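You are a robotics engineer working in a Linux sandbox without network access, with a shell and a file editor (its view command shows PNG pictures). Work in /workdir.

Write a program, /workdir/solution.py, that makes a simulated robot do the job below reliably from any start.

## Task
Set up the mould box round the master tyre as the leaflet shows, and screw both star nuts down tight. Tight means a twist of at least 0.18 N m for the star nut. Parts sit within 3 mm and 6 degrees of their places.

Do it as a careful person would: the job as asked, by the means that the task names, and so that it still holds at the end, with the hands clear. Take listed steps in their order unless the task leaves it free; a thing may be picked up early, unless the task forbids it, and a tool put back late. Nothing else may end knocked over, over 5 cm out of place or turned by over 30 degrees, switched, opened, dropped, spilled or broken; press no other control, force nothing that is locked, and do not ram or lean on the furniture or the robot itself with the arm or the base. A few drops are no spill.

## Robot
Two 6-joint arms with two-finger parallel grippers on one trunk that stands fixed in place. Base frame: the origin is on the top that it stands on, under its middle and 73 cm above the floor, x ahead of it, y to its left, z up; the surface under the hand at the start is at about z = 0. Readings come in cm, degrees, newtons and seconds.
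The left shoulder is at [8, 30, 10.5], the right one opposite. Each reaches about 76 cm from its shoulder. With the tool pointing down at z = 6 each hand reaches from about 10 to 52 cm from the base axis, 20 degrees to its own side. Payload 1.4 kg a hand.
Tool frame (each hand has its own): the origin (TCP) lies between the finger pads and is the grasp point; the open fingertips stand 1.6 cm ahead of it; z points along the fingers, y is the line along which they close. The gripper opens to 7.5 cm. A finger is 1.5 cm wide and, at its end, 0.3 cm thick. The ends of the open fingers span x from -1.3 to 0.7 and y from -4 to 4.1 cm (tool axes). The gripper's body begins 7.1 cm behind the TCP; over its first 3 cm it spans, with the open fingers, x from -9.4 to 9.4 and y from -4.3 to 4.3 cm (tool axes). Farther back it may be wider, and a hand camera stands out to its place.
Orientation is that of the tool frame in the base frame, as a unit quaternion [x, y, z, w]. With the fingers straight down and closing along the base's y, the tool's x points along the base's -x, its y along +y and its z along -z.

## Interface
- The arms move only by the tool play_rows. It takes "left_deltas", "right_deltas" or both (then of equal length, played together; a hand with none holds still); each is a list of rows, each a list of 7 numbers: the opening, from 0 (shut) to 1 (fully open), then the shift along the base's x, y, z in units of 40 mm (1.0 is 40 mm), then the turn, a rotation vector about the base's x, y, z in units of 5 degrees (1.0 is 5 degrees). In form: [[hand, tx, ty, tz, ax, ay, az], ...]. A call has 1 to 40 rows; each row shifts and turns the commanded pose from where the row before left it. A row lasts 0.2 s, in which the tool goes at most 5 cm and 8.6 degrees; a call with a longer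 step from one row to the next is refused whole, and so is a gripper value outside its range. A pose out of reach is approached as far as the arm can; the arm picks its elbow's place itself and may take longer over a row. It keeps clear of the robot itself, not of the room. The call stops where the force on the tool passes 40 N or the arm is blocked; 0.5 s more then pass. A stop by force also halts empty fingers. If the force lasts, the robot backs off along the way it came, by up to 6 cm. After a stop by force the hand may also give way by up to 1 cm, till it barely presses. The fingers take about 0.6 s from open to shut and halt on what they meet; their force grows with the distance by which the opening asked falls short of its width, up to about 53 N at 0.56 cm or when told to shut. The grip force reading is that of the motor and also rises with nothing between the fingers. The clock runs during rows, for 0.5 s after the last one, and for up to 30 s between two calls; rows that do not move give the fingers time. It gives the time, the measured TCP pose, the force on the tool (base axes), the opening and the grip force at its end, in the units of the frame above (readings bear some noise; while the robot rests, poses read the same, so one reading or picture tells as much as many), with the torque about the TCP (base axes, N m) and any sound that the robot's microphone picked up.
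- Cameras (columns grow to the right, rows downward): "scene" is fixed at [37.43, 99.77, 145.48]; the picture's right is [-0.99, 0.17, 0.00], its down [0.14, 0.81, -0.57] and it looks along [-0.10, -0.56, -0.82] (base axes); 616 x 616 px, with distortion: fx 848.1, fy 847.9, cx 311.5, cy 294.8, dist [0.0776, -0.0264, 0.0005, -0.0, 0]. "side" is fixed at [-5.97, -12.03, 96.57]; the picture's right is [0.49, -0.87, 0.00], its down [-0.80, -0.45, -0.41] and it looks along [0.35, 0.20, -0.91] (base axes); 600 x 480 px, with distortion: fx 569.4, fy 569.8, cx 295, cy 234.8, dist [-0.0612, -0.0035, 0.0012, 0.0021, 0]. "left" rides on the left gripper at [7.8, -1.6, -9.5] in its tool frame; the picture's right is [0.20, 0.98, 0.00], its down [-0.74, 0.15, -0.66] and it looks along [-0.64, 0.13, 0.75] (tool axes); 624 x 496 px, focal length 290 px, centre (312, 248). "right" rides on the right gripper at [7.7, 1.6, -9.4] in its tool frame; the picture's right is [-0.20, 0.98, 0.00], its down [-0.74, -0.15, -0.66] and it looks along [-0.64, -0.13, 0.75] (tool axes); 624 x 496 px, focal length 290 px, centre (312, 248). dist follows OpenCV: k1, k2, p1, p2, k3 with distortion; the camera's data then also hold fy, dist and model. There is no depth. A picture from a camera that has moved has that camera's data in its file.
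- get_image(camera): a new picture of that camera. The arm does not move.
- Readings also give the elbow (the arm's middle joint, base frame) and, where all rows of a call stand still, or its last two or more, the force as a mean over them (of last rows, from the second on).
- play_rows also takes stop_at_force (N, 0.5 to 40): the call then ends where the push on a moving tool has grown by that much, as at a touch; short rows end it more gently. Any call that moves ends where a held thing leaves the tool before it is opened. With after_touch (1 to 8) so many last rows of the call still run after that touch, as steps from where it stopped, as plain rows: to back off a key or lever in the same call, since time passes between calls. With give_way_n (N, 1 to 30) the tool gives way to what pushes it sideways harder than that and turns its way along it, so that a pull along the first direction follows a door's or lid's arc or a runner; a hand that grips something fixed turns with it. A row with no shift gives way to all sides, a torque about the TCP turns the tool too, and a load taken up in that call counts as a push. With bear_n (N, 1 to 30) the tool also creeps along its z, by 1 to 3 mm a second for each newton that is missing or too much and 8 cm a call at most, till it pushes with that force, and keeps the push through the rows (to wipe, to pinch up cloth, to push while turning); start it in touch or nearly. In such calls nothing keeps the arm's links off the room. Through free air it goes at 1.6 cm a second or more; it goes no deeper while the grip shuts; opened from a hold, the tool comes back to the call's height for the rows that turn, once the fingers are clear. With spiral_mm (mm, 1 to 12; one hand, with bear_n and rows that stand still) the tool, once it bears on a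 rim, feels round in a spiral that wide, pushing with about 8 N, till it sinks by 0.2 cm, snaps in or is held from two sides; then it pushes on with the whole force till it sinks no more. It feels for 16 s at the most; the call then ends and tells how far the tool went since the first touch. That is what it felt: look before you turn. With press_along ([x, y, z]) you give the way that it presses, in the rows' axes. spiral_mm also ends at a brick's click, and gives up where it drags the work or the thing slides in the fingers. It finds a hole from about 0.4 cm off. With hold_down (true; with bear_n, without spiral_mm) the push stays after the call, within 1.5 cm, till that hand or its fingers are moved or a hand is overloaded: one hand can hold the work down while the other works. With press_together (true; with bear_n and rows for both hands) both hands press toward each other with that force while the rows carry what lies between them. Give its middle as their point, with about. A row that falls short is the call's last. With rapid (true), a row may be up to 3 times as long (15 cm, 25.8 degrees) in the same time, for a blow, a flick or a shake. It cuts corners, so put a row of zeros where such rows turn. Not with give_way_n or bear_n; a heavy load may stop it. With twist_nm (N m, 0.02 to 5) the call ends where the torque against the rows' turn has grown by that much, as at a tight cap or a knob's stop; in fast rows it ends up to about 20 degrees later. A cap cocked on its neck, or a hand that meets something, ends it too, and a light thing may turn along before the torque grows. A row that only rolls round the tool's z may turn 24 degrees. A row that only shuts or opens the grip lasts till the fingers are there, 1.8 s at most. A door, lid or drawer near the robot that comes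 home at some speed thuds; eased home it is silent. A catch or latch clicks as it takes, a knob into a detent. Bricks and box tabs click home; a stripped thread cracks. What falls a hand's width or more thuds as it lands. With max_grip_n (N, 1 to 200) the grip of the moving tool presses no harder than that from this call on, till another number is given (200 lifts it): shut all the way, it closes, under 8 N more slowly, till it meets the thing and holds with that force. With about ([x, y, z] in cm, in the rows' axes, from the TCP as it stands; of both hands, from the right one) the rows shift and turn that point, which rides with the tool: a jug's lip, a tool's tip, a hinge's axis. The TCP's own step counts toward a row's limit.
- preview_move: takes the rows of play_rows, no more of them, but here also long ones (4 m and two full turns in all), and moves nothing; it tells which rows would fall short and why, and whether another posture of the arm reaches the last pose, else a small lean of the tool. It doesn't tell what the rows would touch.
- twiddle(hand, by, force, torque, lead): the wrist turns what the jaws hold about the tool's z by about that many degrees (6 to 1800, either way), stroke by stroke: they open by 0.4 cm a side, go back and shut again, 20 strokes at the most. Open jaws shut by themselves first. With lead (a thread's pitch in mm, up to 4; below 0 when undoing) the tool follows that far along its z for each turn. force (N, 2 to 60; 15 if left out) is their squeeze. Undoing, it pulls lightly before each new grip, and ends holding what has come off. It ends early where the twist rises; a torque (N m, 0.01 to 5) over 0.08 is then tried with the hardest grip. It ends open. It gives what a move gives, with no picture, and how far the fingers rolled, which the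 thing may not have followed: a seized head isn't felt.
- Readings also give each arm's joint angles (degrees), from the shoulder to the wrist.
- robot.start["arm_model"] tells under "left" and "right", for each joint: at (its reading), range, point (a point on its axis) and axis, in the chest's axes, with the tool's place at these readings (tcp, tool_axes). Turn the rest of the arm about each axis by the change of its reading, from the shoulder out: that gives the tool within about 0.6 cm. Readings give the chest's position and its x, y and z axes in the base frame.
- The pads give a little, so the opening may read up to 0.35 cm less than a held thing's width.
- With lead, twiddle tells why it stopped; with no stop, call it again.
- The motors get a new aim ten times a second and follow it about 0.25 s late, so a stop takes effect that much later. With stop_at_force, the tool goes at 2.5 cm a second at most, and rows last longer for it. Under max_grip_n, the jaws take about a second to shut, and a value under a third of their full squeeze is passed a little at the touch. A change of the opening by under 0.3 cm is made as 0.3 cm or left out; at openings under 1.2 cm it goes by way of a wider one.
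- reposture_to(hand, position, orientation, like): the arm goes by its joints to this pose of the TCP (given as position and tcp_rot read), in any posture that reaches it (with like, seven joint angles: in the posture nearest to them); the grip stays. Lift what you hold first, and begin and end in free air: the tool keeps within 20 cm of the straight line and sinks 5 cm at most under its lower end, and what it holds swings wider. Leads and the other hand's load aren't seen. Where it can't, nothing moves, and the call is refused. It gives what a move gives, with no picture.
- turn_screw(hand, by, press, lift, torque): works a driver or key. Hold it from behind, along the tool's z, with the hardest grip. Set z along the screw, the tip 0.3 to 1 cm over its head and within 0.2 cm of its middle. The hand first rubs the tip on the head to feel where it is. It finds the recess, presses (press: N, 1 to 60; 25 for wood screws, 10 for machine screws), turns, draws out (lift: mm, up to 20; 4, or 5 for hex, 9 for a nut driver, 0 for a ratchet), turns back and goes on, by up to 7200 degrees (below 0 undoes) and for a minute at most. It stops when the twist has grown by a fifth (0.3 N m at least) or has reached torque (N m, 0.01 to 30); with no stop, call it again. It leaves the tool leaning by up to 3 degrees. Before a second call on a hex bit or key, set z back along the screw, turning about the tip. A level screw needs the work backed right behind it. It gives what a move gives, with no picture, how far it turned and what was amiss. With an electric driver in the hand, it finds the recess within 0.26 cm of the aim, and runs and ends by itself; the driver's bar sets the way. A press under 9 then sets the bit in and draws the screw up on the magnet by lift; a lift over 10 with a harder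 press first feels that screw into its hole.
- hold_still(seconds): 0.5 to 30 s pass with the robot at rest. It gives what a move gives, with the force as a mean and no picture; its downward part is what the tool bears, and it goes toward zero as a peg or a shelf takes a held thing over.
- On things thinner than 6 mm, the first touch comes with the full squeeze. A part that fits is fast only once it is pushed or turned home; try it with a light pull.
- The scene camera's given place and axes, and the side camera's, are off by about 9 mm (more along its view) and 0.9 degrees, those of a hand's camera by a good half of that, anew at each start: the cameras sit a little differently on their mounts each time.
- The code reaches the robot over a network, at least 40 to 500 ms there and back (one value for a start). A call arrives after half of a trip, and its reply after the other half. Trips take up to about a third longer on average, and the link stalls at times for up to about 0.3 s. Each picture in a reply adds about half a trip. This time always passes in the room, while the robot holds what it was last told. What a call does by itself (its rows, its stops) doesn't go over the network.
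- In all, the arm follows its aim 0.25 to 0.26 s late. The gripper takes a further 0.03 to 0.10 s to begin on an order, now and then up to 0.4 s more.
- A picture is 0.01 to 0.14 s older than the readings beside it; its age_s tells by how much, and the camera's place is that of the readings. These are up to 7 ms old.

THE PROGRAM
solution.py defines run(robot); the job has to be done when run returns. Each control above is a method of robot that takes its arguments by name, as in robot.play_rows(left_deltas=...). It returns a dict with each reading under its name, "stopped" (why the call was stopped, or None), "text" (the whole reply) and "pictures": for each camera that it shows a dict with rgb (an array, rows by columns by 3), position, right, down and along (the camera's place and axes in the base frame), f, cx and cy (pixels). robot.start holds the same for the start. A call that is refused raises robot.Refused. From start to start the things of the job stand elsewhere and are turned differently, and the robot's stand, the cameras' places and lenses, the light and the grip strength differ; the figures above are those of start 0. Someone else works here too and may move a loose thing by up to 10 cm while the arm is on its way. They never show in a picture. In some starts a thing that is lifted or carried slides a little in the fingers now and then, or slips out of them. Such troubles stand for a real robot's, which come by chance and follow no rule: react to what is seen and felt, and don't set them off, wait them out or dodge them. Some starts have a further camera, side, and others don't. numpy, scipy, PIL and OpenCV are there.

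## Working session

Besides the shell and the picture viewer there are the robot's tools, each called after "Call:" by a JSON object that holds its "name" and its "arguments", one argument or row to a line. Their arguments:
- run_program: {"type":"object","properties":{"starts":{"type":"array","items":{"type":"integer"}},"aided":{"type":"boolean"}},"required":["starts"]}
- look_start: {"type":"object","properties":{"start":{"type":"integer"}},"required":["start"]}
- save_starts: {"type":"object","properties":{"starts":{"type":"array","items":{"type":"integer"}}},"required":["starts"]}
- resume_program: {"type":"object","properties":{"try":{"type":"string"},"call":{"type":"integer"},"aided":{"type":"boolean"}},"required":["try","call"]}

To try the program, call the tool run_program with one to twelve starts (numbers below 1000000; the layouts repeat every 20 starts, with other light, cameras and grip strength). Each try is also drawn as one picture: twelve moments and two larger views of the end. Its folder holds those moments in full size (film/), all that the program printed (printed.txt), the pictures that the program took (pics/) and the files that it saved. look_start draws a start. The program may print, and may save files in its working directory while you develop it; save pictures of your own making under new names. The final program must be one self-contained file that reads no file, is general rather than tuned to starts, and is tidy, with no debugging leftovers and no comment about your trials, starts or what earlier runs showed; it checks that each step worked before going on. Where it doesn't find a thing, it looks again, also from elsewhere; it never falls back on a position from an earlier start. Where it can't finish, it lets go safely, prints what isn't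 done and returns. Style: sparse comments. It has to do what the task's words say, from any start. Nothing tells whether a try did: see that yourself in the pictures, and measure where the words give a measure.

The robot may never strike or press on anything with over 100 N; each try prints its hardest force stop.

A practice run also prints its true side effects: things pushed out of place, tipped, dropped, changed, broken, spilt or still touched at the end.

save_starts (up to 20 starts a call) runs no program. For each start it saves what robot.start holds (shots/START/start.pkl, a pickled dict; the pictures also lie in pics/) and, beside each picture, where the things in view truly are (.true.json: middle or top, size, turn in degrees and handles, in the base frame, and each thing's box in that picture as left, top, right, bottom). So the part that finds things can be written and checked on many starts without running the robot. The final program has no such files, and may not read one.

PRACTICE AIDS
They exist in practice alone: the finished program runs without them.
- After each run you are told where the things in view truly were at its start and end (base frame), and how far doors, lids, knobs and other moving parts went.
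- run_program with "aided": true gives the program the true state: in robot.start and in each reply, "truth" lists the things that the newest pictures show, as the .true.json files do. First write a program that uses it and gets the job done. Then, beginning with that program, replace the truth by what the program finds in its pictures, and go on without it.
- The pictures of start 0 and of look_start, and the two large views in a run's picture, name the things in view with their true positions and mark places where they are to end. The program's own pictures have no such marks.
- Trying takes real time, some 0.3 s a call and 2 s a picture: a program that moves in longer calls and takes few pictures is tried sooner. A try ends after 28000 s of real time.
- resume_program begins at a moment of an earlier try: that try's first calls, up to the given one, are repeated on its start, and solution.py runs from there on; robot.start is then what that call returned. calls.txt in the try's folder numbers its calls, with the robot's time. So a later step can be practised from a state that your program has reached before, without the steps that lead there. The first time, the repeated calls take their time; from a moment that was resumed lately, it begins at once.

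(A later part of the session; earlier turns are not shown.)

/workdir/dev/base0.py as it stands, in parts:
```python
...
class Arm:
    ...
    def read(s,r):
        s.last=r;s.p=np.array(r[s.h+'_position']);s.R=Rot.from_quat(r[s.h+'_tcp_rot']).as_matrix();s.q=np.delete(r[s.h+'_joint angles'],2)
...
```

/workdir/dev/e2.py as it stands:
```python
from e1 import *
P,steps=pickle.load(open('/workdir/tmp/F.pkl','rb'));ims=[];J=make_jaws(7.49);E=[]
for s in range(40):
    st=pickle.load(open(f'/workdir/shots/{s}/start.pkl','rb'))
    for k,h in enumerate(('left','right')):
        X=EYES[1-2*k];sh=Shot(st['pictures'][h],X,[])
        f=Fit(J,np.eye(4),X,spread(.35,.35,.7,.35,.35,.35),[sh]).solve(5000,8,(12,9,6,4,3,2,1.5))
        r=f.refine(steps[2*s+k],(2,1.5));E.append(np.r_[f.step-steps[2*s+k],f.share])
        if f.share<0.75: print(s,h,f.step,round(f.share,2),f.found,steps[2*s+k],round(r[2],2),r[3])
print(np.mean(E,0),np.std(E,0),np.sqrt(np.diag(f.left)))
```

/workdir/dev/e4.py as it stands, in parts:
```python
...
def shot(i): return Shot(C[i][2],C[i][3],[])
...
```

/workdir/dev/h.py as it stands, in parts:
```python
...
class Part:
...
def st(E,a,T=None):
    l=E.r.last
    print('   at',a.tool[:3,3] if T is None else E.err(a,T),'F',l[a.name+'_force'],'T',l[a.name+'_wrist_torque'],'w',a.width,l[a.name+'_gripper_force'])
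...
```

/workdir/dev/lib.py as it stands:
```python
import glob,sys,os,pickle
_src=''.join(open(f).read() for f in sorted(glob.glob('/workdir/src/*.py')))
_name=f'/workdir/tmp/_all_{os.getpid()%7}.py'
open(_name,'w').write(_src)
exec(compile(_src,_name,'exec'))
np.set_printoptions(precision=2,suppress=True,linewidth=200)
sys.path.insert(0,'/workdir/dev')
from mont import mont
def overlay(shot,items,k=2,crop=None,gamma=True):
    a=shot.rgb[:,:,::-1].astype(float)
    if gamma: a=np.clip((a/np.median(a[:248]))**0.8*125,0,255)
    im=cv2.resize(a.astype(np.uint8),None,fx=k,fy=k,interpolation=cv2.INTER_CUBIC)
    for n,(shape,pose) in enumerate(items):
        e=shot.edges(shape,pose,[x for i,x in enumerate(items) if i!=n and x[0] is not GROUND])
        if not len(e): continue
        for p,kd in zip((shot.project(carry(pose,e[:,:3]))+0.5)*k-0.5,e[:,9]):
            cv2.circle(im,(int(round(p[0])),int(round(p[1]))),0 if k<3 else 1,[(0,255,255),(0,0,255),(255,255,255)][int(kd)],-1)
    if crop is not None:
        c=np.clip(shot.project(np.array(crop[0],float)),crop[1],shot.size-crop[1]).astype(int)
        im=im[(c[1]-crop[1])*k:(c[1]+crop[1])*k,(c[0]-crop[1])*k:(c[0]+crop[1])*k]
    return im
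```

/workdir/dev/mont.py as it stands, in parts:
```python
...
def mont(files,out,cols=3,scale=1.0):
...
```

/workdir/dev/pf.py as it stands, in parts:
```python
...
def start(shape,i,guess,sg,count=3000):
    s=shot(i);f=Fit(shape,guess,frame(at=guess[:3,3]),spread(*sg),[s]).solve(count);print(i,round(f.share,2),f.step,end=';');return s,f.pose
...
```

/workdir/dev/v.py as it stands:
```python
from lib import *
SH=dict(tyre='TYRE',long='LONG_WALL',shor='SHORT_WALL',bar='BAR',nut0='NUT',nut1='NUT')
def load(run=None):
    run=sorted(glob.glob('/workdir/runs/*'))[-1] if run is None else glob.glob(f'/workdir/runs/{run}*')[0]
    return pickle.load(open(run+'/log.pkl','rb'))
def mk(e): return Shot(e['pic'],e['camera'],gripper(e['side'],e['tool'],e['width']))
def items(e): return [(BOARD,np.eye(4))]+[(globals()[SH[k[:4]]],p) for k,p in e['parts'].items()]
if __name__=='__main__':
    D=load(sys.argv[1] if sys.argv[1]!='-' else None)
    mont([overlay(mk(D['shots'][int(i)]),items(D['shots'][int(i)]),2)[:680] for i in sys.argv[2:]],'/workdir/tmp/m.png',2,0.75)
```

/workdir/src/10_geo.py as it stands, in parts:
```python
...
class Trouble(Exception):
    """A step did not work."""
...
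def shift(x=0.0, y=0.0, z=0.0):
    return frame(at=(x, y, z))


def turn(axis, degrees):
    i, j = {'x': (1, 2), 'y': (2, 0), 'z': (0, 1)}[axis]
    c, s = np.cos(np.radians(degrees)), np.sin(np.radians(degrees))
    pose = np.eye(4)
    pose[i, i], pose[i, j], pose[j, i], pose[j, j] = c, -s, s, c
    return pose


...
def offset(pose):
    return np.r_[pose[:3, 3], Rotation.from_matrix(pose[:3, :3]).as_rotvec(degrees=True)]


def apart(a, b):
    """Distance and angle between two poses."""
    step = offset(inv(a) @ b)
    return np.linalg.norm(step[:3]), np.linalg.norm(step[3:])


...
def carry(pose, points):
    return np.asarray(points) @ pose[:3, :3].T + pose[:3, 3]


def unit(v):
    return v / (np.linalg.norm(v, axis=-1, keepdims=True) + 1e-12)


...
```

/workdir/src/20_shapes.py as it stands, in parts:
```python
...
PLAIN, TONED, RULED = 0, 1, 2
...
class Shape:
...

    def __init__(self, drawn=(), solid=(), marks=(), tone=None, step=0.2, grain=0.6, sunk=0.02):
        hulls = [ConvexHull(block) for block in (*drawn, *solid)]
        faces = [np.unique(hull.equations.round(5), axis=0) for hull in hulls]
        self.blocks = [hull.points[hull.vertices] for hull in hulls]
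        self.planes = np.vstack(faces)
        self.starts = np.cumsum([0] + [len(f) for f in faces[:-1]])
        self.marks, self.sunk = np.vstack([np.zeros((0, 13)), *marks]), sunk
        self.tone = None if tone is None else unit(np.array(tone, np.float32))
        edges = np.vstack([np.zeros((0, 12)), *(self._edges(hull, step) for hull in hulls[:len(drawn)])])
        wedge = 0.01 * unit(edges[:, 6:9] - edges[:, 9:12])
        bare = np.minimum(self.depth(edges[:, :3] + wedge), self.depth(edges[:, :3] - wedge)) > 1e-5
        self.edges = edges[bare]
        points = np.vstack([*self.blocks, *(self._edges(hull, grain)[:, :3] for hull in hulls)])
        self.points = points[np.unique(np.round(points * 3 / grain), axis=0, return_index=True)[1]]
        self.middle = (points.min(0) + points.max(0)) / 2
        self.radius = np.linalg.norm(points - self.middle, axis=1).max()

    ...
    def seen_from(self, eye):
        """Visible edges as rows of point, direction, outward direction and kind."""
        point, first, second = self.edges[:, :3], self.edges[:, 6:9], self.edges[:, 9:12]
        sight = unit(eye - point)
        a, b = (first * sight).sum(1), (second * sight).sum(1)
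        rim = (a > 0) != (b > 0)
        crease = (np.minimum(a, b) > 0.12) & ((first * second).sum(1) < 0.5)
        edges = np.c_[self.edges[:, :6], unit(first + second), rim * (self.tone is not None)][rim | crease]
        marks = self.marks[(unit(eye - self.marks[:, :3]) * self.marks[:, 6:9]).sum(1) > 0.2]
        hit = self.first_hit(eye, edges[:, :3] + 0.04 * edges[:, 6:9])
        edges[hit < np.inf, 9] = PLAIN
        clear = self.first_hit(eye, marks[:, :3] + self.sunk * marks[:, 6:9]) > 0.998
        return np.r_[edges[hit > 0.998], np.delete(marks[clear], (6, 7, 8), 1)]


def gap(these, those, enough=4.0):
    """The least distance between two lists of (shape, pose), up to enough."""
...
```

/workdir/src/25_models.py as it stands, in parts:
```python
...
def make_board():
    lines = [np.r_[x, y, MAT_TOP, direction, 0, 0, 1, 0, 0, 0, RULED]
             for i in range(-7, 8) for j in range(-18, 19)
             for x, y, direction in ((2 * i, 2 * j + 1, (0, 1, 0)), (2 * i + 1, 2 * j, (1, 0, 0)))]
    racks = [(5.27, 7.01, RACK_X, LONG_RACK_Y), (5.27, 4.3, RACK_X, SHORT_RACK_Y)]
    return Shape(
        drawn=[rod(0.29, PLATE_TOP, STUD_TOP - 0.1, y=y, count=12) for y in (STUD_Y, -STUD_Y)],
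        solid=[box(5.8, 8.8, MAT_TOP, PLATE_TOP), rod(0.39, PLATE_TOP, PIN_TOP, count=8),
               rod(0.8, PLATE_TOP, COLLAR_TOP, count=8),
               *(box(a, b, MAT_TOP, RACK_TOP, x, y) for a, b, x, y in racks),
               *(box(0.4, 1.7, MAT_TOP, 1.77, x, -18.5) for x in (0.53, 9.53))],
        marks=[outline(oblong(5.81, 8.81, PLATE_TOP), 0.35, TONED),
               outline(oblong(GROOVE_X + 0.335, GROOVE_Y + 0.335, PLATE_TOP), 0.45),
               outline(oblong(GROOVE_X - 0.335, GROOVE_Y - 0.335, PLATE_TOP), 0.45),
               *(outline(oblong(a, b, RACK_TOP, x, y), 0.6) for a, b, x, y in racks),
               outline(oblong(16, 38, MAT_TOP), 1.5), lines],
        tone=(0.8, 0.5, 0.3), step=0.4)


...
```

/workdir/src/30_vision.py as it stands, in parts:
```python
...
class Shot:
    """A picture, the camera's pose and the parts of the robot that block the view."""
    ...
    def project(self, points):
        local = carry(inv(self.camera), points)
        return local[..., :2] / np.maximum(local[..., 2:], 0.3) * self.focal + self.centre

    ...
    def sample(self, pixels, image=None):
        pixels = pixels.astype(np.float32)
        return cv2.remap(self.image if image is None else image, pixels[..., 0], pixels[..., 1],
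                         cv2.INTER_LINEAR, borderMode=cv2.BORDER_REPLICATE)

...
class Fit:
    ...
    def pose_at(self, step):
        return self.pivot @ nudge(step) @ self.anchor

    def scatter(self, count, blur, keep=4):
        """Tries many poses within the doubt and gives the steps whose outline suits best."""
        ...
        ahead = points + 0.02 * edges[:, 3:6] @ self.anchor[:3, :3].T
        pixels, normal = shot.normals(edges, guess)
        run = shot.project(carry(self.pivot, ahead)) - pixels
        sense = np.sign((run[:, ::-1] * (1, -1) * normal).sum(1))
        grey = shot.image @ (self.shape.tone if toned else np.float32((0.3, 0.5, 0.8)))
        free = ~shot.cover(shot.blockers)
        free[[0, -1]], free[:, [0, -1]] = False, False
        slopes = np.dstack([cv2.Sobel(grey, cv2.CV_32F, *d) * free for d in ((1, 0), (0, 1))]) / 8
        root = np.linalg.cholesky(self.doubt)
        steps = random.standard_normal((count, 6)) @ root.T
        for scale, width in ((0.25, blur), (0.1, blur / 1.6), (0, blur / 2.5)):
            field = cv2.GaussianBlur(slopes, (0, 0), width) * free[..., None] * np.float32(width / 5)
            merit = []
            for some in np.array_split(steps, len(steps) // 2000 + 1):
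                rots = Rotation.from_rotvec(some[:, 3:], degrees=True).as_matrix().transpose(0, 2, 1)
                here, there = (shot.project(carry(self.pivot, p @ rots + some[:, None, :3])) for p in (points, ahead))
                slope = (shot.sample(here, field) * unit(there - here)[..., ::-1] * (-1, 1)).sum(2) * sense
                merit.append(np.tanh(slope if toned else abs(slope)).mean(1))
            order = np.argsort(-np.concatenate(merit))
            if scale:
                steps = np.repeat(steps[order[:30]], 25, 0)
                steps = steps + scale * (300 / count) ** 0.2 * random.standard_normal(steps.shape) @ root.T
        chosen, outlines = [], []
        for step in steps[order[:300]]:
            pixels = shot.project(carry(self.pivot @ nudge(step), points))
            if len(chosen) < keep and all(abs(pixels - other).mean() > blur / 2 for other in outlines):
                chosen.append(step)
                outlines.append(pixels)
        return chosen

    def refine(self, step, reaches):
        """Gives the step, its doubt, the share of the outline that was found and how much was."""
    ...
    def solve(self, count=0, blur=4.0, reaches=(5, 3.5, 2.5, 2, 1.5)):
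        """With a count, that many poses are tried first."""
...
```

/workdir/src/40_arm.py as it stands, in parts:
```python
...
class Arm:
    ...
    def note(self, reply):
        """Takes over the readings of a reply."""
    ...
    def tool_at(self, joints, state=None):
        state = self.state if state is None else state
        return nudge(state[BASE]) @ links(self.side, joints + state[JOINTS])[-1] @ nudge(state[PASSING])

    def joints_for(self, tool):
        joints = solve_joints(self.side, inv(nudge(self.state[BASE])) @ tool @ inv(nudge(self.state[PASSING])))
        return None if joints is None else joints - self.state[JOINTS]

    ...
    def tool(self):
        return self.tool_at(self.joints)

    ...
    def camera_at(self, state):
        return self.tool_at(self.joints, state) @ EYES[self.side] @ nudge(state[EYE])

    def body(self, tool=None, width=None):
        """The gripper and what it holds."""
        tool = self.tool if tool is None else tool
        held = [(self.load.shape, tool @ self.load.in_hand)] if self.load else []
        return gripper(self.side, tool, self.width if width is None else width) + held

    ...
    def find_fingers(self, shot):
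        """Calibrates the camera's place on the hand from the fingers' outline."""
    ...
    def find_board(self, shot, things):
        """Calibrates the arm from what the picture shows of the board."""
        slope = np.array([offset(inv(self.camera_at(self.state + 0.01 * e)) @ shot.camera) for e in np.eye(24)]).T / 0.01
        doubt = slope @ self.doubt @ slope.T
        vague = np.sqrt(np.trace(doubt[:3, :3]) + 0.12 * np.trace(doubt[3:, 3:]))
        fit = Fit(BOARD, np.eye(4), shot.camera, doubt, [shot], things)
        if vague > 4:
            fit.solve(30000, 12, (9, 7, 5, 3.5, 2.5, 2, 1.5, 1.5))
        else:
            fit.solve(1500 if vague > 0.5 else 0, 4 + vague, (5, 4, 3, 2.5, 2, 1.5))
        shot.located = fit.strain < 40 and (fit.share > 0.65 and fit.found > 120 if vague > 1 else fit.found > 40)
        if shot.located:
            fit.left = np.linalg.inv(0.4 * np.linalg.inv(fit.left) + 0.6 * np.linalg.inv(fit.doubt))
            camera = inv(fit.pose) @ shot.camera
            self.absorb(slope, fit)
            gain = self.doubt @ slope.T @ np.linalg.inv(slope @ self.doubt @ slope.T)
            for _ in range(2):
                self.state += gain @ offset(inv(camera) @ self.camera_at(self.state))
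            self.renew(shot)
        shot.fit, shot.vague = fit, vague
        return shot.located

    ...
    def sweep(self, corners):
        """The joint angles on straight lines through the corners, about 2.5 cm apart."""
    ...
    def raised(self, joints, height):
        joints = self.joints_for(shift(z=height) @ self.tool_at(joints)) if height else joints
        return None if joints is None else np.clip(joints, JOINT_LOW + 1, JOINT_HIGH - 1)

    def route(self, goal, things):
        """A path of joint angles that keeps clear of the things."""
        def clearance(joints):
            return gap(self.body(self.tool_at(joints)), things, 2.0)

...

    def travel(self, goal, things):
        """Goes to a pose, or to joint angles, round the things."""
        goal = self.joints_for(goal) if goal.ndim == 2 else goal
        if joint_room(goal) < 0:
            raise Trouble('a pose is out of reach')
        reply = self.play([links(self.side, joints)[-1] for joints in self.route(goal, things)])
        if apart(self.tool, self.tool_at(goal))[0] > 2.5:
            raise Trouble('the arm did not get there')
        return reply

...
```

View /workdir/tmp/m.png

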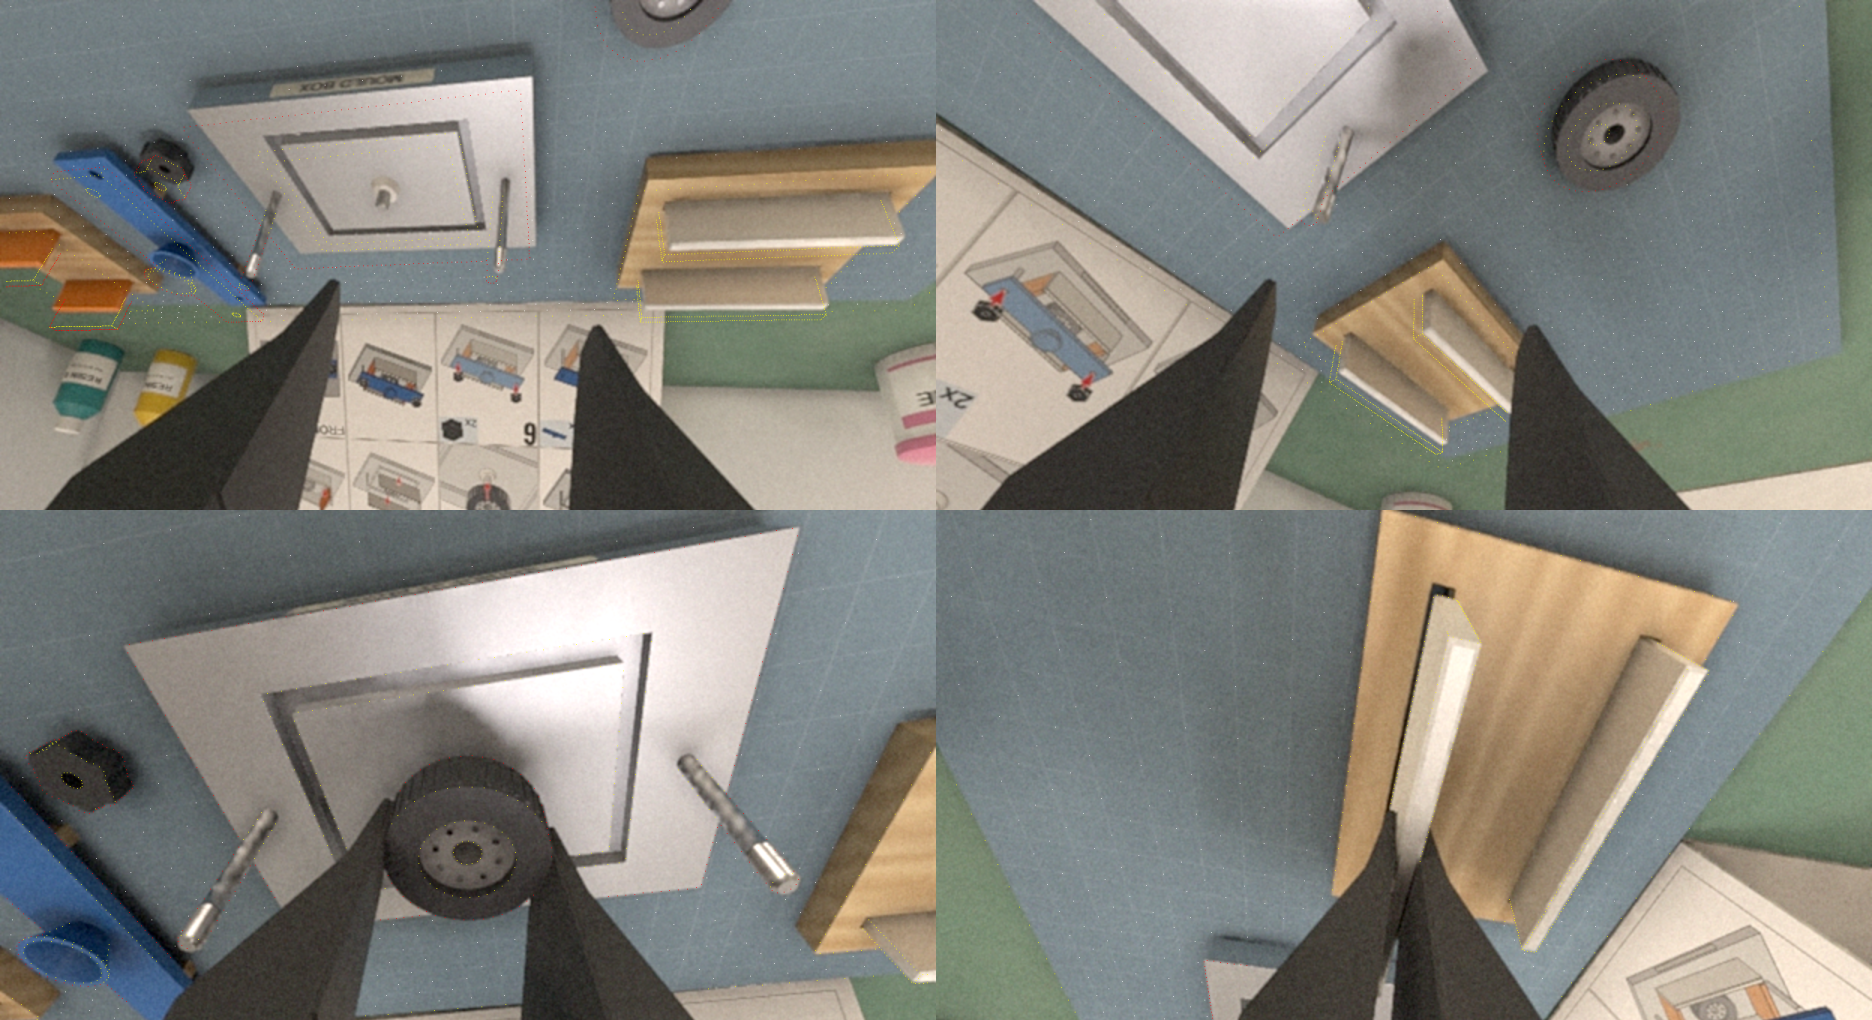

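```bash
cd /workdir/dev; cat > d1.py <<'E'
from v import *
import h
D=load();st=pickle.load(open('/workdir/shots/0/start.pkl','rb'))
class F: start=st
a=Arm(F,'left');b=Arm(F,'right');a.other=b;b.other=a
a.find_fingers(Shot(st['pictures']['left'],a.eye,[]));a.state[:2]=-D['c'][:2];a.doubt[0,0]=a.doubt[1,1]=1;a.doubt[5,5]=.7
k=0
for n,(c,arg,r) in enumerate(D['log']):
    if c!='get_image': a.note(r);b.note(r);continue
    e=D['shots'][k];sh=Shot(e['pic'],a.tool@a.eye,a.body());th=items(e)[1:]
    if k<2:
        slope=np.array([offset(inv(a.camera_at(a.state+0.01*x))@sh.camera) for x in np.eye(24)]).T/0.01
        f=Fit(BOARD,np.eye(4),sh.camera,slope@a.doubt@slope.T,[sh],th)
        for cnt,bl in((1500,6.4),(5000,10)):
          for s in f.scatter(cnt,bl):
            r=f.refine(s,(5,4,3,2.5,2,1.5));r2=f.refine(s,(9,7,5,4,3,2.5,2,1.5));print(k,cnt,s,r[0],round(r[2],2),r[3],round(r2[2],2),r2[3])
    a.find_board(sh,th);k+=1
p=h.Part(LONG_WALL,None);p.in_hand=inv(e['tool'])@e['parts']['long0'];a.load=p
goal=shift(-3.7,0,GROOVE_FLOOR+2.4+3)@turn('z',90)@inv(p.in_hand)
ob=[x for x in items(e) if x[1] is not e['parts']['long0']]+[(GROUND,np.eye(4)),(LEAFLET,shift(16))]
q=a.joints_for(goal);print(a.joints,q)
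for hh in(3,6,10,15): print(a.raised(a.joints,hh),a.raised(q,hh))
print([round(float(gap(a.body(a.tool_at(x)),ob,2.5)),2) for x in a.sweep([a.joints,a.raised(a.joints,10),a.raised(q,10),q])])
E
python d1.py
```

```text
0 1500 [-1.42 -0.25  0.14  2.79  3.14  3.08] [-0.6  -0.28  0.43  2.93  1.43  2.34] 0.38 185 0.31 264
0 1500 [ 1.11 -0.39  1.6   3.02 -2.02  2.53] [ 0.83  0.03  1.35  3.4  -1.78  2.64] 0.16 181 0.27 238
0 1500 [ 0.55 -1.44  0.8   0.37 -1.63  2.52] [ 0.34 -0.68  0.22  1.26 -0.75  2.38] 0.21 218 0.33 278
0 5000 [-0.59 -0.84  1.27  2.75  1.97  2.81] [-0.8  -0.31  1.07  3.78  2.14  2.54] 0.27 163 0.25 155
1 1500 [ 1.16 -1.39  1.01 -1.38  1.   -2.7 ] [ 0.72 -0.71  1.01  0.03  1.22 -1.44] 0.26 130 0.25 145
1 1500 [-0.34 -1.17 -0.49  5.06  2.19  1.82] [-0.12 -1.69  0.15  4.45  1.79  0.83] 0.33 69 0.47 73
1 1500 [-0.48 -1.71 -0.28  3.82  1.62  2.69] [-0.17 -1.59 -0.62  3.77  1.07  2.16] 0.46 73 0.44 66
1 1500 [-0.63 -1.82 -0.33  3.97  2.49  2.28] [-0.25 -1.49 -0.6   4.38  1.81  1.41] 0.43 68 0.5 81
1 5000 [-1.58 -2.2   0.64  5.95 -0.18  4.12] [-1.07 -2.25  0.25  5.43 -1.17  3.46] 0.36 64 0.29 48
1 5000 [-1.59 -2.17  0.51  5.89 -0.16  3.92] [-1.29 -2.64  0.18  4.7  -0.89  3.47] 0.38 68 0.33 60
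1 5000 [-1.48 -2.18  0.32  6.12  0.44  3.44] [-1.17 -2.05 -0.23  6.01  0.14  2.32] 0.64 70 0.54 62
1 5000 [ 0.17 -2.14 -1.83  2.83 -2.    2.89] [ 0.14 -1.92 -1.71  3.13 -1.93  2.94] 0.31 56 0.32 63
[  3.86   4.75 109.65  68.3   89.02 -86.57] [ 46.99  12.87  98.67  70.53  88.74 -43.63]
[  3.83   4.03 103.56  75.11  89.02 -86.6 ] [ 46.93  12.43  92.39  77.26  88.74 -43.7 ]
[  3.8    4.08  96.68  81.94  89.02 -86.63] [ 46.87  12.77  85.14  84.17  88.74 -43.76]
[  3.76   5.41  86.06  87.    89.02 -86.67] [ 46.79  14.63  73.54  87.    88.74 -43.84]
[  3.71   9.45  69.42  87.    89.02 -86.72] [ 46.69  20.26  53.62  87.    88.74 -43.94]
[2.5, 2.5, 2.5, 2.5, 2.5, 2.5, 2.5, 2.5, 2.5, 2.5, 2.5, 2.5, 2.5, 2.5, 2.5, 2.5, 2.5, 1.53, 1.98, 1.44, 1.08]
```

```bash
cd /workdir/dev; cat > d2.py <<'E'
from v import *
D=load();st=pickle.load(open('/workdir/shots/0/start.pkl','rb'))
class F: start=st
a=Arm(F,'left');b=Arm(F,'right');a.other=b;b.other=a
a.find_fingers(Shot(st['pictures']['left'],a.eye,[]));a.state[:2]=-D['c'][:2];a.doubt[0,0]=a.doubt[1,1]=1;a.doubt[5,5]=.7
k=0;keep=[]
for n,(c,arg,r) in enumerate(D['log']):
    if c!='get_image': a.note(r);b.note(r);continue
    e=D['shots'][k];sh=Shot(e['pic'],a.tool@a.eye,a.body());th=items(e)[1:]
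    if k<2:
        slope=np.array([offset(inv(a.camera_at(a.state+0.01*x))@sh.camera) for x in np.eye(24)]).T/0.01
        keep.append((Fit(BOARD,np.eye(4),sh.camera.copy(),slope@a.doubt@slope.T,[Shot(e['pic'],a.tool@a.eye,a.body())],th),a.joints.copy()))
    a.find_board(sh,th);k+=1
ims=[]
for f,q in keep:
    cam=a.tool_at(q)@a.eye;s=offset(inv(cam)@f.pivot);r=f.refine(s,(5,4,3,2,1.5));print(s,r[0],r[2:],r[0]@np.linalg.solve(f.doubt,r[0]))
    for s in f.scatter(1500,6.4)[:2]: ims.append(overlay(f.shots[0],[(BOARD,f.pose_at(s))],3)[:600,400:1300])
mont(ims,'/workdir/tmp/m.png',2,0.8)
E
python d2.py
```

```text
[ 0.39  0.36  0.25  2.43 -0.27  0.12] [ 0.47  0.35  0.3   2.43 -0.28  0.51] (np.float64(0.8719211822660099), 620) 1.7931229106376276
[-0.25  0.38  0.22  1.95  1.01  1.63] [-0.1   0.47  0.33  2.    1.14  1.76] (np.float64(0.9259259259259259), 445) 2.396014490358403
```

View /workdir/tmp/m.png

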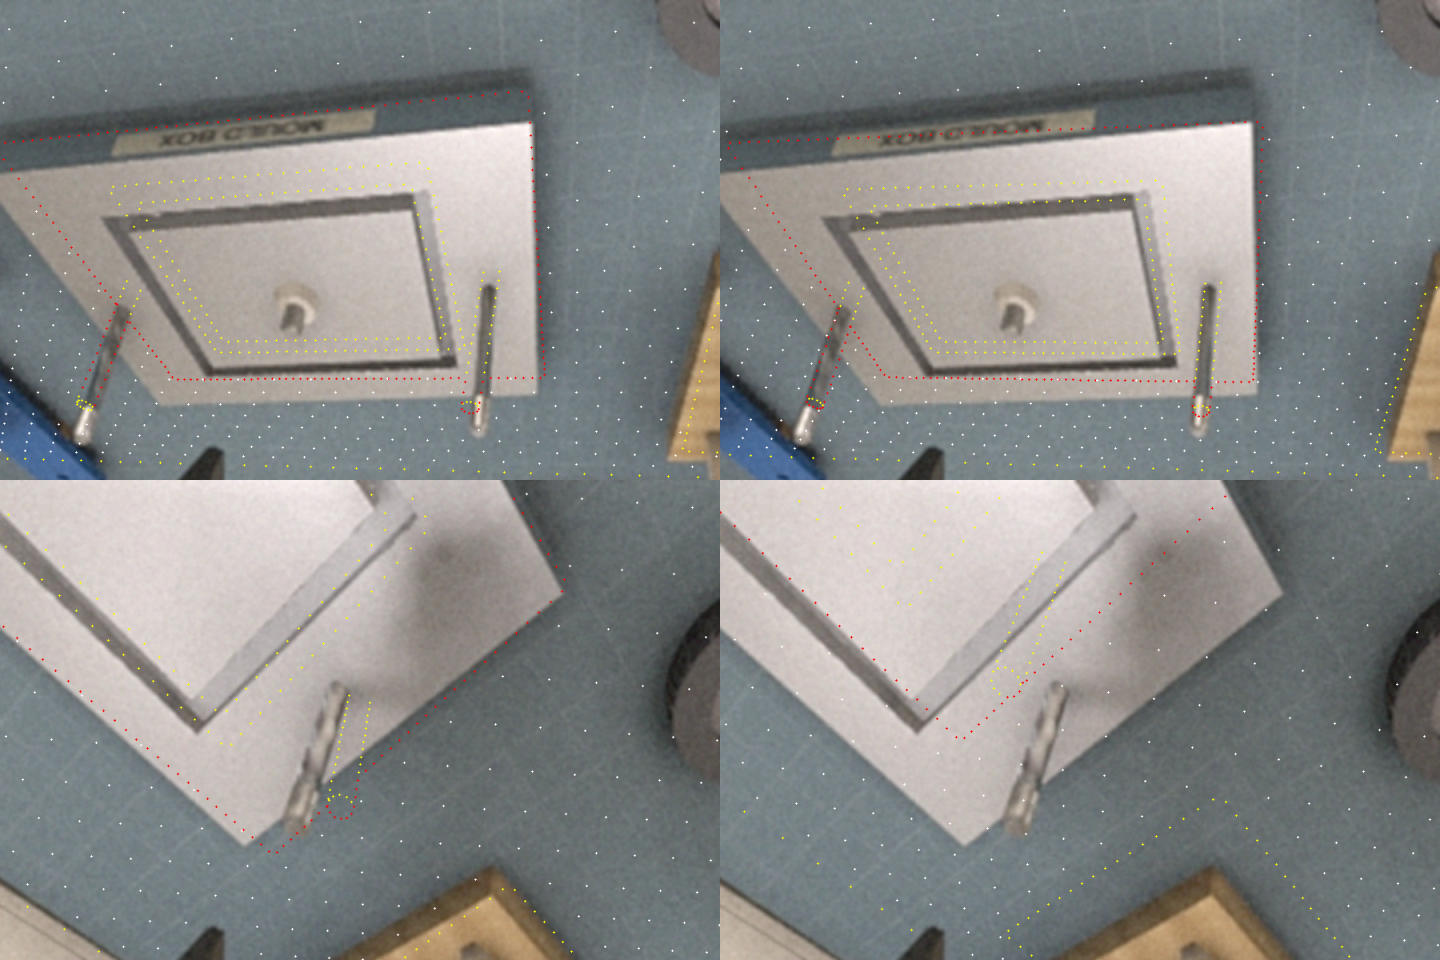

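```bash
cd /workdir; python - <<'E'
s=open('src/20_shapes.py').read()
s=s.replace("grain=0.6, sunk=0.02):","grain=0.6, sunk=0.02, rims=TONED):")
s=s.replace("self.tone = None if tone is None else unit(np.array(tone, np.float32))","self.tone = None if tone is None else unit(np.array(tone, np.float32))\n        self.rims = PLAIN if tone is None else rims")
s=s.replace("rim * (self.tone is not None)]","rim * self.rims]")
open('src/20_shapes.py','w').write(s)
s=open('src/25_models.py').read()
s=s.replace("tone=(0.8, 0.5, 0.3), step=0.4)","tone=(0.8, 0.5, 0.3), step=0.4, rims=PLAIN)")
open('src/25_models.py','w').write(s)
s=open('src/30_vision.py').read()
a=s.index("        root = np.linalg.cholesky");b=s.index("        chosen, outlines")
s=s[:a]+'''        root = np.linalg.cholesky(self.doubt)
        draws, scale = random.standard_normal((count, 6)), 0.3 * (300 / count) ** 0.2
        for width in (blur, blur * 0.7, blur * 0.5, blur * 0.3):
            field = cv2.GaussianBlur(slopes, (0, 0), width) * free[..., None] * np.float32(2.5 * width)
            steps, merit = draws @ root.T, []
            for some in np.array_split(steps, len(steps) // 2000 + 1):
                rots = Rotation.from_rotvec(some[:, 3:], degrees=True).as_matrix().transpose(0, 2, 1)
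                here, there = (shot.project(carry(self.pivot, p @ rots + some[:, None, :3])) for p in (points, ahead))
                slope = (shot.sample(here, field) * unit(there - here)[..., ::-1] * (-1, 1)).sum(2) * sense
                merit.append(((slope if toned else abs(slope)) / (abs(slope) + 35)).mean(1))
            order = np.argsort(0.002 * np.square(draws).sum(1) - np.concatenate(merit))
            draws = np.repeat(draws[order[:30]], 25, 0)
            draws, scale = draws + scale * random.standard_normal(draws.shape), scale * 0.55
'''+s[b:]
open('src/30_vision.py','w').write(s)
s=open('src/40_arm.py').read()
a=s.index("        def clearance(joints):");b=s.index("    def travel(")
s=s[:a]+'''        def clearance(tool):
            return gap(self.body(tool), things, 2.0)

        ends = [(tool, clearance(tool)) for tool in (self.tool, self.tool_at(goal))]

        def is_clear(joints, margin):
            tool = self.tool_at(joints)
            return clearance(tool) > min(margin, *(free - 0.25 + 0.05 * apart(tool, end)[0] for end, free in ends))

        for margin in (1.9, 0.7):
            for heights in sorted(itertools.product((0, 3, 6, 10, 15), repeat=2), key=sum):
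                vias = [self.raised(end, height) for end, height in zip((self.joints, goal), heights) if height]
                if all(via is not None for via in vias):
                    path = self.sweep([self.joints, *vias, goal])
                    between = [(a + b) / 2 for a, b in zip([self.joints, *path], path)]
                    if all(is_clear(joints, margin) for joints in path + between):
                        return path
        raise Trouble('no free way for the arm')

'''+s[b:]
s=s.replace("fit.solve(1500 if vague > 0.5 else 0, 4 + vague, (5, 4, 3, 2.5, 2, 1.5))","fit.solve(3000 if vague > 0.5 else 0, 4 + vague, (6, 4, 3, 2.5, 2, 1.5))")
open('src/40_arm.py','w').write(s)
E
cd dev; python d1.py | head -14;  python e2.py; python e1.py | grep -v 'vague 0\.[12]'
```

```text
0 1500 [ 0.44 -0.9   0.86  0.55 -0.17  1.3 ] [ 0.47  0.35  0.3   2.42 -0.28  0.51] 0.98 635 0.98 633
0 5000 [ 0.27 -1.26  1.42  0.98  1.02  0.69] [ 0.17 -1.11  1.06  0.5   0.61  1.06] 0.48 327 0.98 635
0 5000 [ 0.56 -0.48  0.7   1.3  -1.56  2.86] [ 0.65 -0.51  0.8   1.04 -1.5   2.93] 0.21 250 0.98 633
1 1500 [ 0.1  -0.    0.01  0.08  0.03  0.17] [0.09 0.13 0.05 0.45 0.25 0.04] 0.96 461 0.96 461
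1 5000 [ 0.06 -0.04  0.01  0.04  0.09  0.11] [0.09 0.13 0.05 0.45 0.25 0.04] 0.96 460 0.96 460
[  3.86   4.75 109.65  68.3   89.02 -86.57] [ 46.91  12.97  98.49  70.64  88.8  -43.77]
[  3.82   4.   103.59  75.11  89.02 -86.61] [ 46.85  12.5   92.24  77.37  88.8  -43.83]
[  3.78   4.02  96.75  81.93  89.02 -86.65] [ 46.78  12.81  85.03  84.27  88.8  -43.9 ]
[  3.72   5.3   86.18  87.    89.02 -86.7 ] [ 46.7   14.63  73.49  87.    88.8  -43.98]
[  3.66   9.26  69.65  87.    89.02 -86.77] [ 46.59  20.17  53.72  87.    88.8  -44.09]
[2.5, 2.5, 2.5, 2.5, 2.5, 2.5, 2.5, 2.5, 2.5, 2.5, 2.5, 2.5, 2.5, 2.5, 2.5, 2.5, 2.1, 1.77, 1.75, 1.08]
[-0.01 -0.01  0.02  0.09  0.03  0.01  0.94] [0.02 0.01 0.02 0.05 0.07 0.06 0.02] [0.06 0.03 0.02 0.18 0.24 0.11]
left True [ 0.41 -0.01  0.1   0.11  0.1  -0.56]
right True [ 0.05 -0.15 -0.05 -0.24 -0.19 -0.23]
left True vague 10.56 share 0.96 found 559 strain 3.0 t 0.70 [ 2.12 -1.18 -0.51  1.    2.84 -3.37]
left True vague 0.43 share 0.98 found 651 strain 0.7 t 0.05 [-0.06  0.06  0.   -0.11  0.01 -0.08]
right True vague 10.56 share 0.98 found 722 strain 0.6 t 0.66 [-0.24  2.68 -0.17 -0.3  -1.04 -0.28]
[-34.53  -4.94  -0.14   0.32  -0.57   0.4   -0.    -0.05   1.29   2.31  -1.24   2.12   0.41   0.03   0.05   0.21   0.14  -0.5 ]
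[-36.37  -5.57  -0.1   -0.64  -0.63  -0.82   0.12   0.44   0.32  -1.56  -2.04  -0.7    0.07  -0.11  -0.09  -0.11  -0.28  -0.26]
left True [ 0.16  0.09  1.15 -0.56 -0.06 -0.01]
right True [-0.21 -0.41 -0.45 -0.05 -0.04  0.14]
left False vague 10.54 share 0.26 found 204 strain 18.0 t 0.62 [0. 0. 0. 0. 0. 0.]
left True vague 10.54 share 0.98 found 720 strain 3.4 t 0.58 [ 5.37  3.79 -0.71 -0.77  3.5   0.48]
right True vague 10.52 share 0.98 found 615 strain 1.0 t 0.97 [-2.01  5.09  1.24 -1.11  0.82 -0.94]
right True vague 0.65 share 0.98 found 680 strain 9.5 t 0.19 [-0.07 -0.29 -0.61  1.08 -1.57 -1.15]
[-30.46  -0.27  -0.23   0.36  -0.25  -0.7    0.02  -0.56   0.93   1.95   2.33   0.25   0.23   0.13   1.1   -0.44  -0.33   0.11]
[-31.68  -0.6   -0.21  -0.8   -0.82  -0.71  -0.09   0.39   0.35  -2.32  -2.47  -1.8   -0.24  -0.38  -0.51   0.01   0.1    0.05]
```

Call:
{"name": "run_program", "arguments": {
  "starts": [0],
  "aided": true
}}

```text
start 0: the program ran to its end; ended at 133 s after 87 calls; force stops 0; side effects: none; picture: runs/011_start0/film.png
truly, at the start (base frame, cm): master tyre middle [22.5, 24.4, 1.8], turned 23.0 degrees; long mould wall middle [33.7, 32.3, 3.3], turned -90.0 degrees; short mould wall middle [33.7, -20.2, 3.3], turned -90.0 degrees; long mould wall middle [40.2, 32.3, 3.3], turned -90.0 degrees; short mould wall middle [40.2, -20.2, 3.3], turned -90.0 degrees; pouring bar middle [36.2, -8.2, 3.1], turned 0.0 degrees; star nut middle [29.0, -3.2, 1.7], turned -19.0 degrees; star nut middle [21.9, -19.9, 1.7], turned -81.0 degrees; mould base plate middle [31.2, 10.3, 4.9], turned -90.0 degrees; mould project board middle [31.2, 10.3, 1.4], turned -90.0 degrees; yellow resin bottle middle [62.7, -32.7, 6.3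], turned -98.0 degrees; teal resin bottle middle [59.7, -42.2, 6.3], turned -118.0 degrees; mould leaflet middle [57.8, 9.5, 13.3], turned -88.0 degrees; silicone tub middle [59.7, 59.3, 5.0], turned -76.0 degrees
truly, at the end (base frame, cm): master tyre middle [31.2, 10.3, 4.1], turned 23.0 degrees; long mould wall middle [27.5, 10.3, 4.3], turned -90.0 degrees; short mould wall middle [33.7, -20.2, 3.3], turned -90.0 degrees; long mould wall middle [34.9, 10.3, 4.3], turned -90.0 degrees; short mould wall middle [40.2, -20.2, 3.3], turned -90.0 degrees; pouring bar middle [36.2, -8.2, 3.1], turned 0.0 degrees; star nut middle [29.0, -3.2, 1.7], turned -19.0 degrees; star nut middle [21.9, -19.9, 1.7], turned -80.0 degrees; mould base plate middle [31.2, 10.3, 4.9], turned -90.0 degrees; mould project board middle [31.2, 10.3, 1.4], turned -90.0 degrees; mould leaflet middle [57.8, 9.5, 13.3], turned -88.0 degrees; teal resin bottle middle [59.7, -42.2, 6.3], turned -118.0 degrees; yellow resin bottle middle [62.7, -32.7, 6.3], turned -98.0 degrees
```

```bash
cd /workdir; sed -n '/LONG/,$p' $(ls -d runs/* | tail -1)/log.txt | cut -c1-170
```

```text
LONG
  look 8 pre True v0.22 sh0.95 n354 st2.5 [ 0.03 -0.01  0.04  0.22  0.01  0.13]
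  locate sh0.94 n120 [-0.04  0.02 -0.01  0.15  0.07 -0.05] [0.02 0.02 0.04 0.42 0.41 0.1 ]
  settle 1 [ 0.03  0.   -0.07] 0.17
  settle 0 [-0.03 -0.01  0.18] 0.27
   at [ 0.01  0.09 -0.06  0.14 -0.11 -0.12] F [1.0, 0.3, -0.4] T [-0.01, -0.02, 0.01] w 0.53 27.8
   at [ 2.34 22.09  8.34] F [-0.1, -0.2, -1.6] T [0.0, -0.02, -0.05] w 0.53 27.4
  look 9 held True v0.18 sh0.87 n257 st1.7 [ 0.08  0.03  0.01  0.04  0.02 -0.1 ]
  inhand sh0.97 n115 [-0.07 -0.   -0.01 -0.36 -0.33 -0.13] [0.02 0.02 0.09 0.14 0.17 0.13]
  look 10 hover True v0.19 sh0.97 n409 st5.3 [ 0.14  0.07 -0.04 -0.14  0.04 -0.19]
  inhand sh0.92 n109 [-0.01  0.   -0.    0.02 -0.18  0.06] [0.01 0.01 0.05 0.11 0.18 0.14]
  settle 0 [0.03 0.01 0.06] 0.17
  look 11 hover2 True v0.13 sh0.97 n361 st1.2 [ 0.05  0.02 -0.01  0.    0.04 -0.05]
  inhand sh0.92 n108 [ 0.01  0.   -0.    0.08  0.16 -0.13] [0.01 0.01 0.05 0.11 0.19 0.13]
  settle 1 [-0.01  0.   -0.04] 0.23
   at [ 0.02 -0.02  0.98  0.09 -0.2   0.07] F [1.1, 0.2, 1.5] T [0.02, 0.04, -0.04] w 0.53 27.5
   at [ 0.04 -0.05  0.62  0.08 -0.19  0.13] F [0.6, 0.8, 1.2] T [-0.01, 0.04, -0.04] w 0.53 28.1
   at [ 0.02 -0.08  0.31  0.16 -0.11  0.04] F [1.3, 0.6, 0.1] T [0.0, 0.01, 0.01] w 0.53 27.5
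   at [-0.02 -0.03  0.18  0.16 -0.1   0.11] F [-0.5, 0.3, 2.4] T [-0.12, 0.01, 0.02] w 0.53 28.1
   at [-0.03 -0.07  0.17  0.08 -0.18  0.02] F [1.7, -1.0, 4.7] T [-0.18, 0.01, -0.04] w 0.53 27.7
   at [-0.04 -0.06  0.13  0.15 -0.26  0.02] F [1.1, -1.5, 6.5] T [-0.14, 0.06, -0.04] w 0.53 27.4
   at [-3.66  0.01  5.72] F [0.3, -1.3, 1.8] T [0.1, 0.02, 0.01] w 1.33 0.2
  look 12 after True v0.17 sh0.97 n373 st2.1 [-0.05  0.04  0.01 -0.16 -0.04  0.11]
  locate sh0.84 n86 [-0.01  0.07 -0.04 -0.73 -0.4  -0.72] [0.05 0.05 0.19 1.08 1.12 0.19]
  pose [-3.65 -0.1   3.85 -1.22  0.19 89.37]
(array([-3.7,  0. ,  4.3]), -90.0, 0)
LONG
  look 13 pre True v0.19 sh0.93 n297 st5.6 [ 0.07 -0.    0.08  0.33  0.07  0.06]
  locate sh0.97 n124 [-0.02  0.03 -0.01  0.22 -0.02 -0.06] [0.02 0.02 0.04 0.4  0.42 0.1 ]
  settle 2 [-0.02 -0.04 -0.16] 0.33
  settle 1 [ 0.02 -0.04  0.02] 0.12
   at [ 0.04 -0.06 -0.15 -0.3   0.17 -0.32] F [1.2, -0.8, 1.9] T [0.02, 0.04, 0.02] w 0.53 27.6
   at [ 8.9  21.99  8.  ] F [-0.8, 0.2, -1.8] T [-0.02, -0.03, -0.02] w 0.53 27.2
  look 14 held True v0.18 sh0.93 n284 st0.9 [0.   0.03 0.03 0.03 0.01 0.12]
  inhand sh0.98 n118 [ 0.    0.01 -0.01 -0.18 -0.35 -0.04] [0.02 0.02 0.09 0.14 0.18 0.12]
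  look 15 hover True v0.17 sh0.80 n321 st0.8 [ 0.03  0.03  0.04 -0.04  0.04 -0.04]
  inhand sh0.94 n113 [-0.01 -0.    0.    0.04 -0.28  0.18] [0.01 0.01 0.05 0.11 0.16 0.13]
  settle 2 [-0.05  0.07 -0.09] 0.32
  look 16 hover2 True v0.14 sh0.93 n255 st2.7 [ 0.07  0.02 -0.02  0.05 -0.05 -0.14]
  inhand sh0.93 n112 [ 0.    0.01 -0.   -0.08 -0.   -0.04] [0.01 0.01 0.05 0.12 0.15 0.13]
  settle 5 [ 0.06 -0.05  0.02] 0.19
   at [-0.05  0.05  1.02  0.17 -0.    0.09] F [0.8, -1.3, 0.5] T [0.03, 0.02, -0.01] w 0.53 27.2
   at [ 0.03  0.    0.85  0.01 -0.16  0.24] F [1.7, -0.4, 0.2] T [0.02, 0.07, 0.0] w 0.53 27.3
   at [ 0.05 -0.03  0.64 -0.07 -0.25  0.24] F [0.3, -0.8, 0.5] T [0.0, 0.01, 0.04] w 0.53 27.4
   at [ 0.03 -0.02  0.34 -0.07 -0.41  0.07] F [-0.2, -0.3, 0.5] T [0.02, 0.01, 0.03] w 0.53 27.4
   at [ 0.04  0.01  0.2  -0.23 -0.41  0.23] F [1.3, -0.6, 1.5] T [-0.06, 0.03, 0.04] w 0.53 27.3
   at [ 0.06  0.01  0.19 -0.23 -0.41  0.07] F [1.4, -2.5, 2.8] T [-0.13, -0.01, 0.03] w 0.53 27.2
   at [3.64 0.05 5.81] F [-0.2, 0.0, 1.4] T [0.07, 0.01, 0.01] w 1.33 0.0
  look 17 after True v0.17 sh0.93 n279 st0.6 [-0.03  0.02  0.03 -0.06 -0.01  0.  ]
  locate sh0.67 n70 [ 0.01  0.01  0.   -0.05  0.09 -0.09] [0.05 0.05 0.19 1.05 1.12 0.16]
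  pose [ 3.66  0.1   4.08 -0.21  0.09 90.14]
(array([3.7, 0. , 4.3]), -90.0, 0)
```

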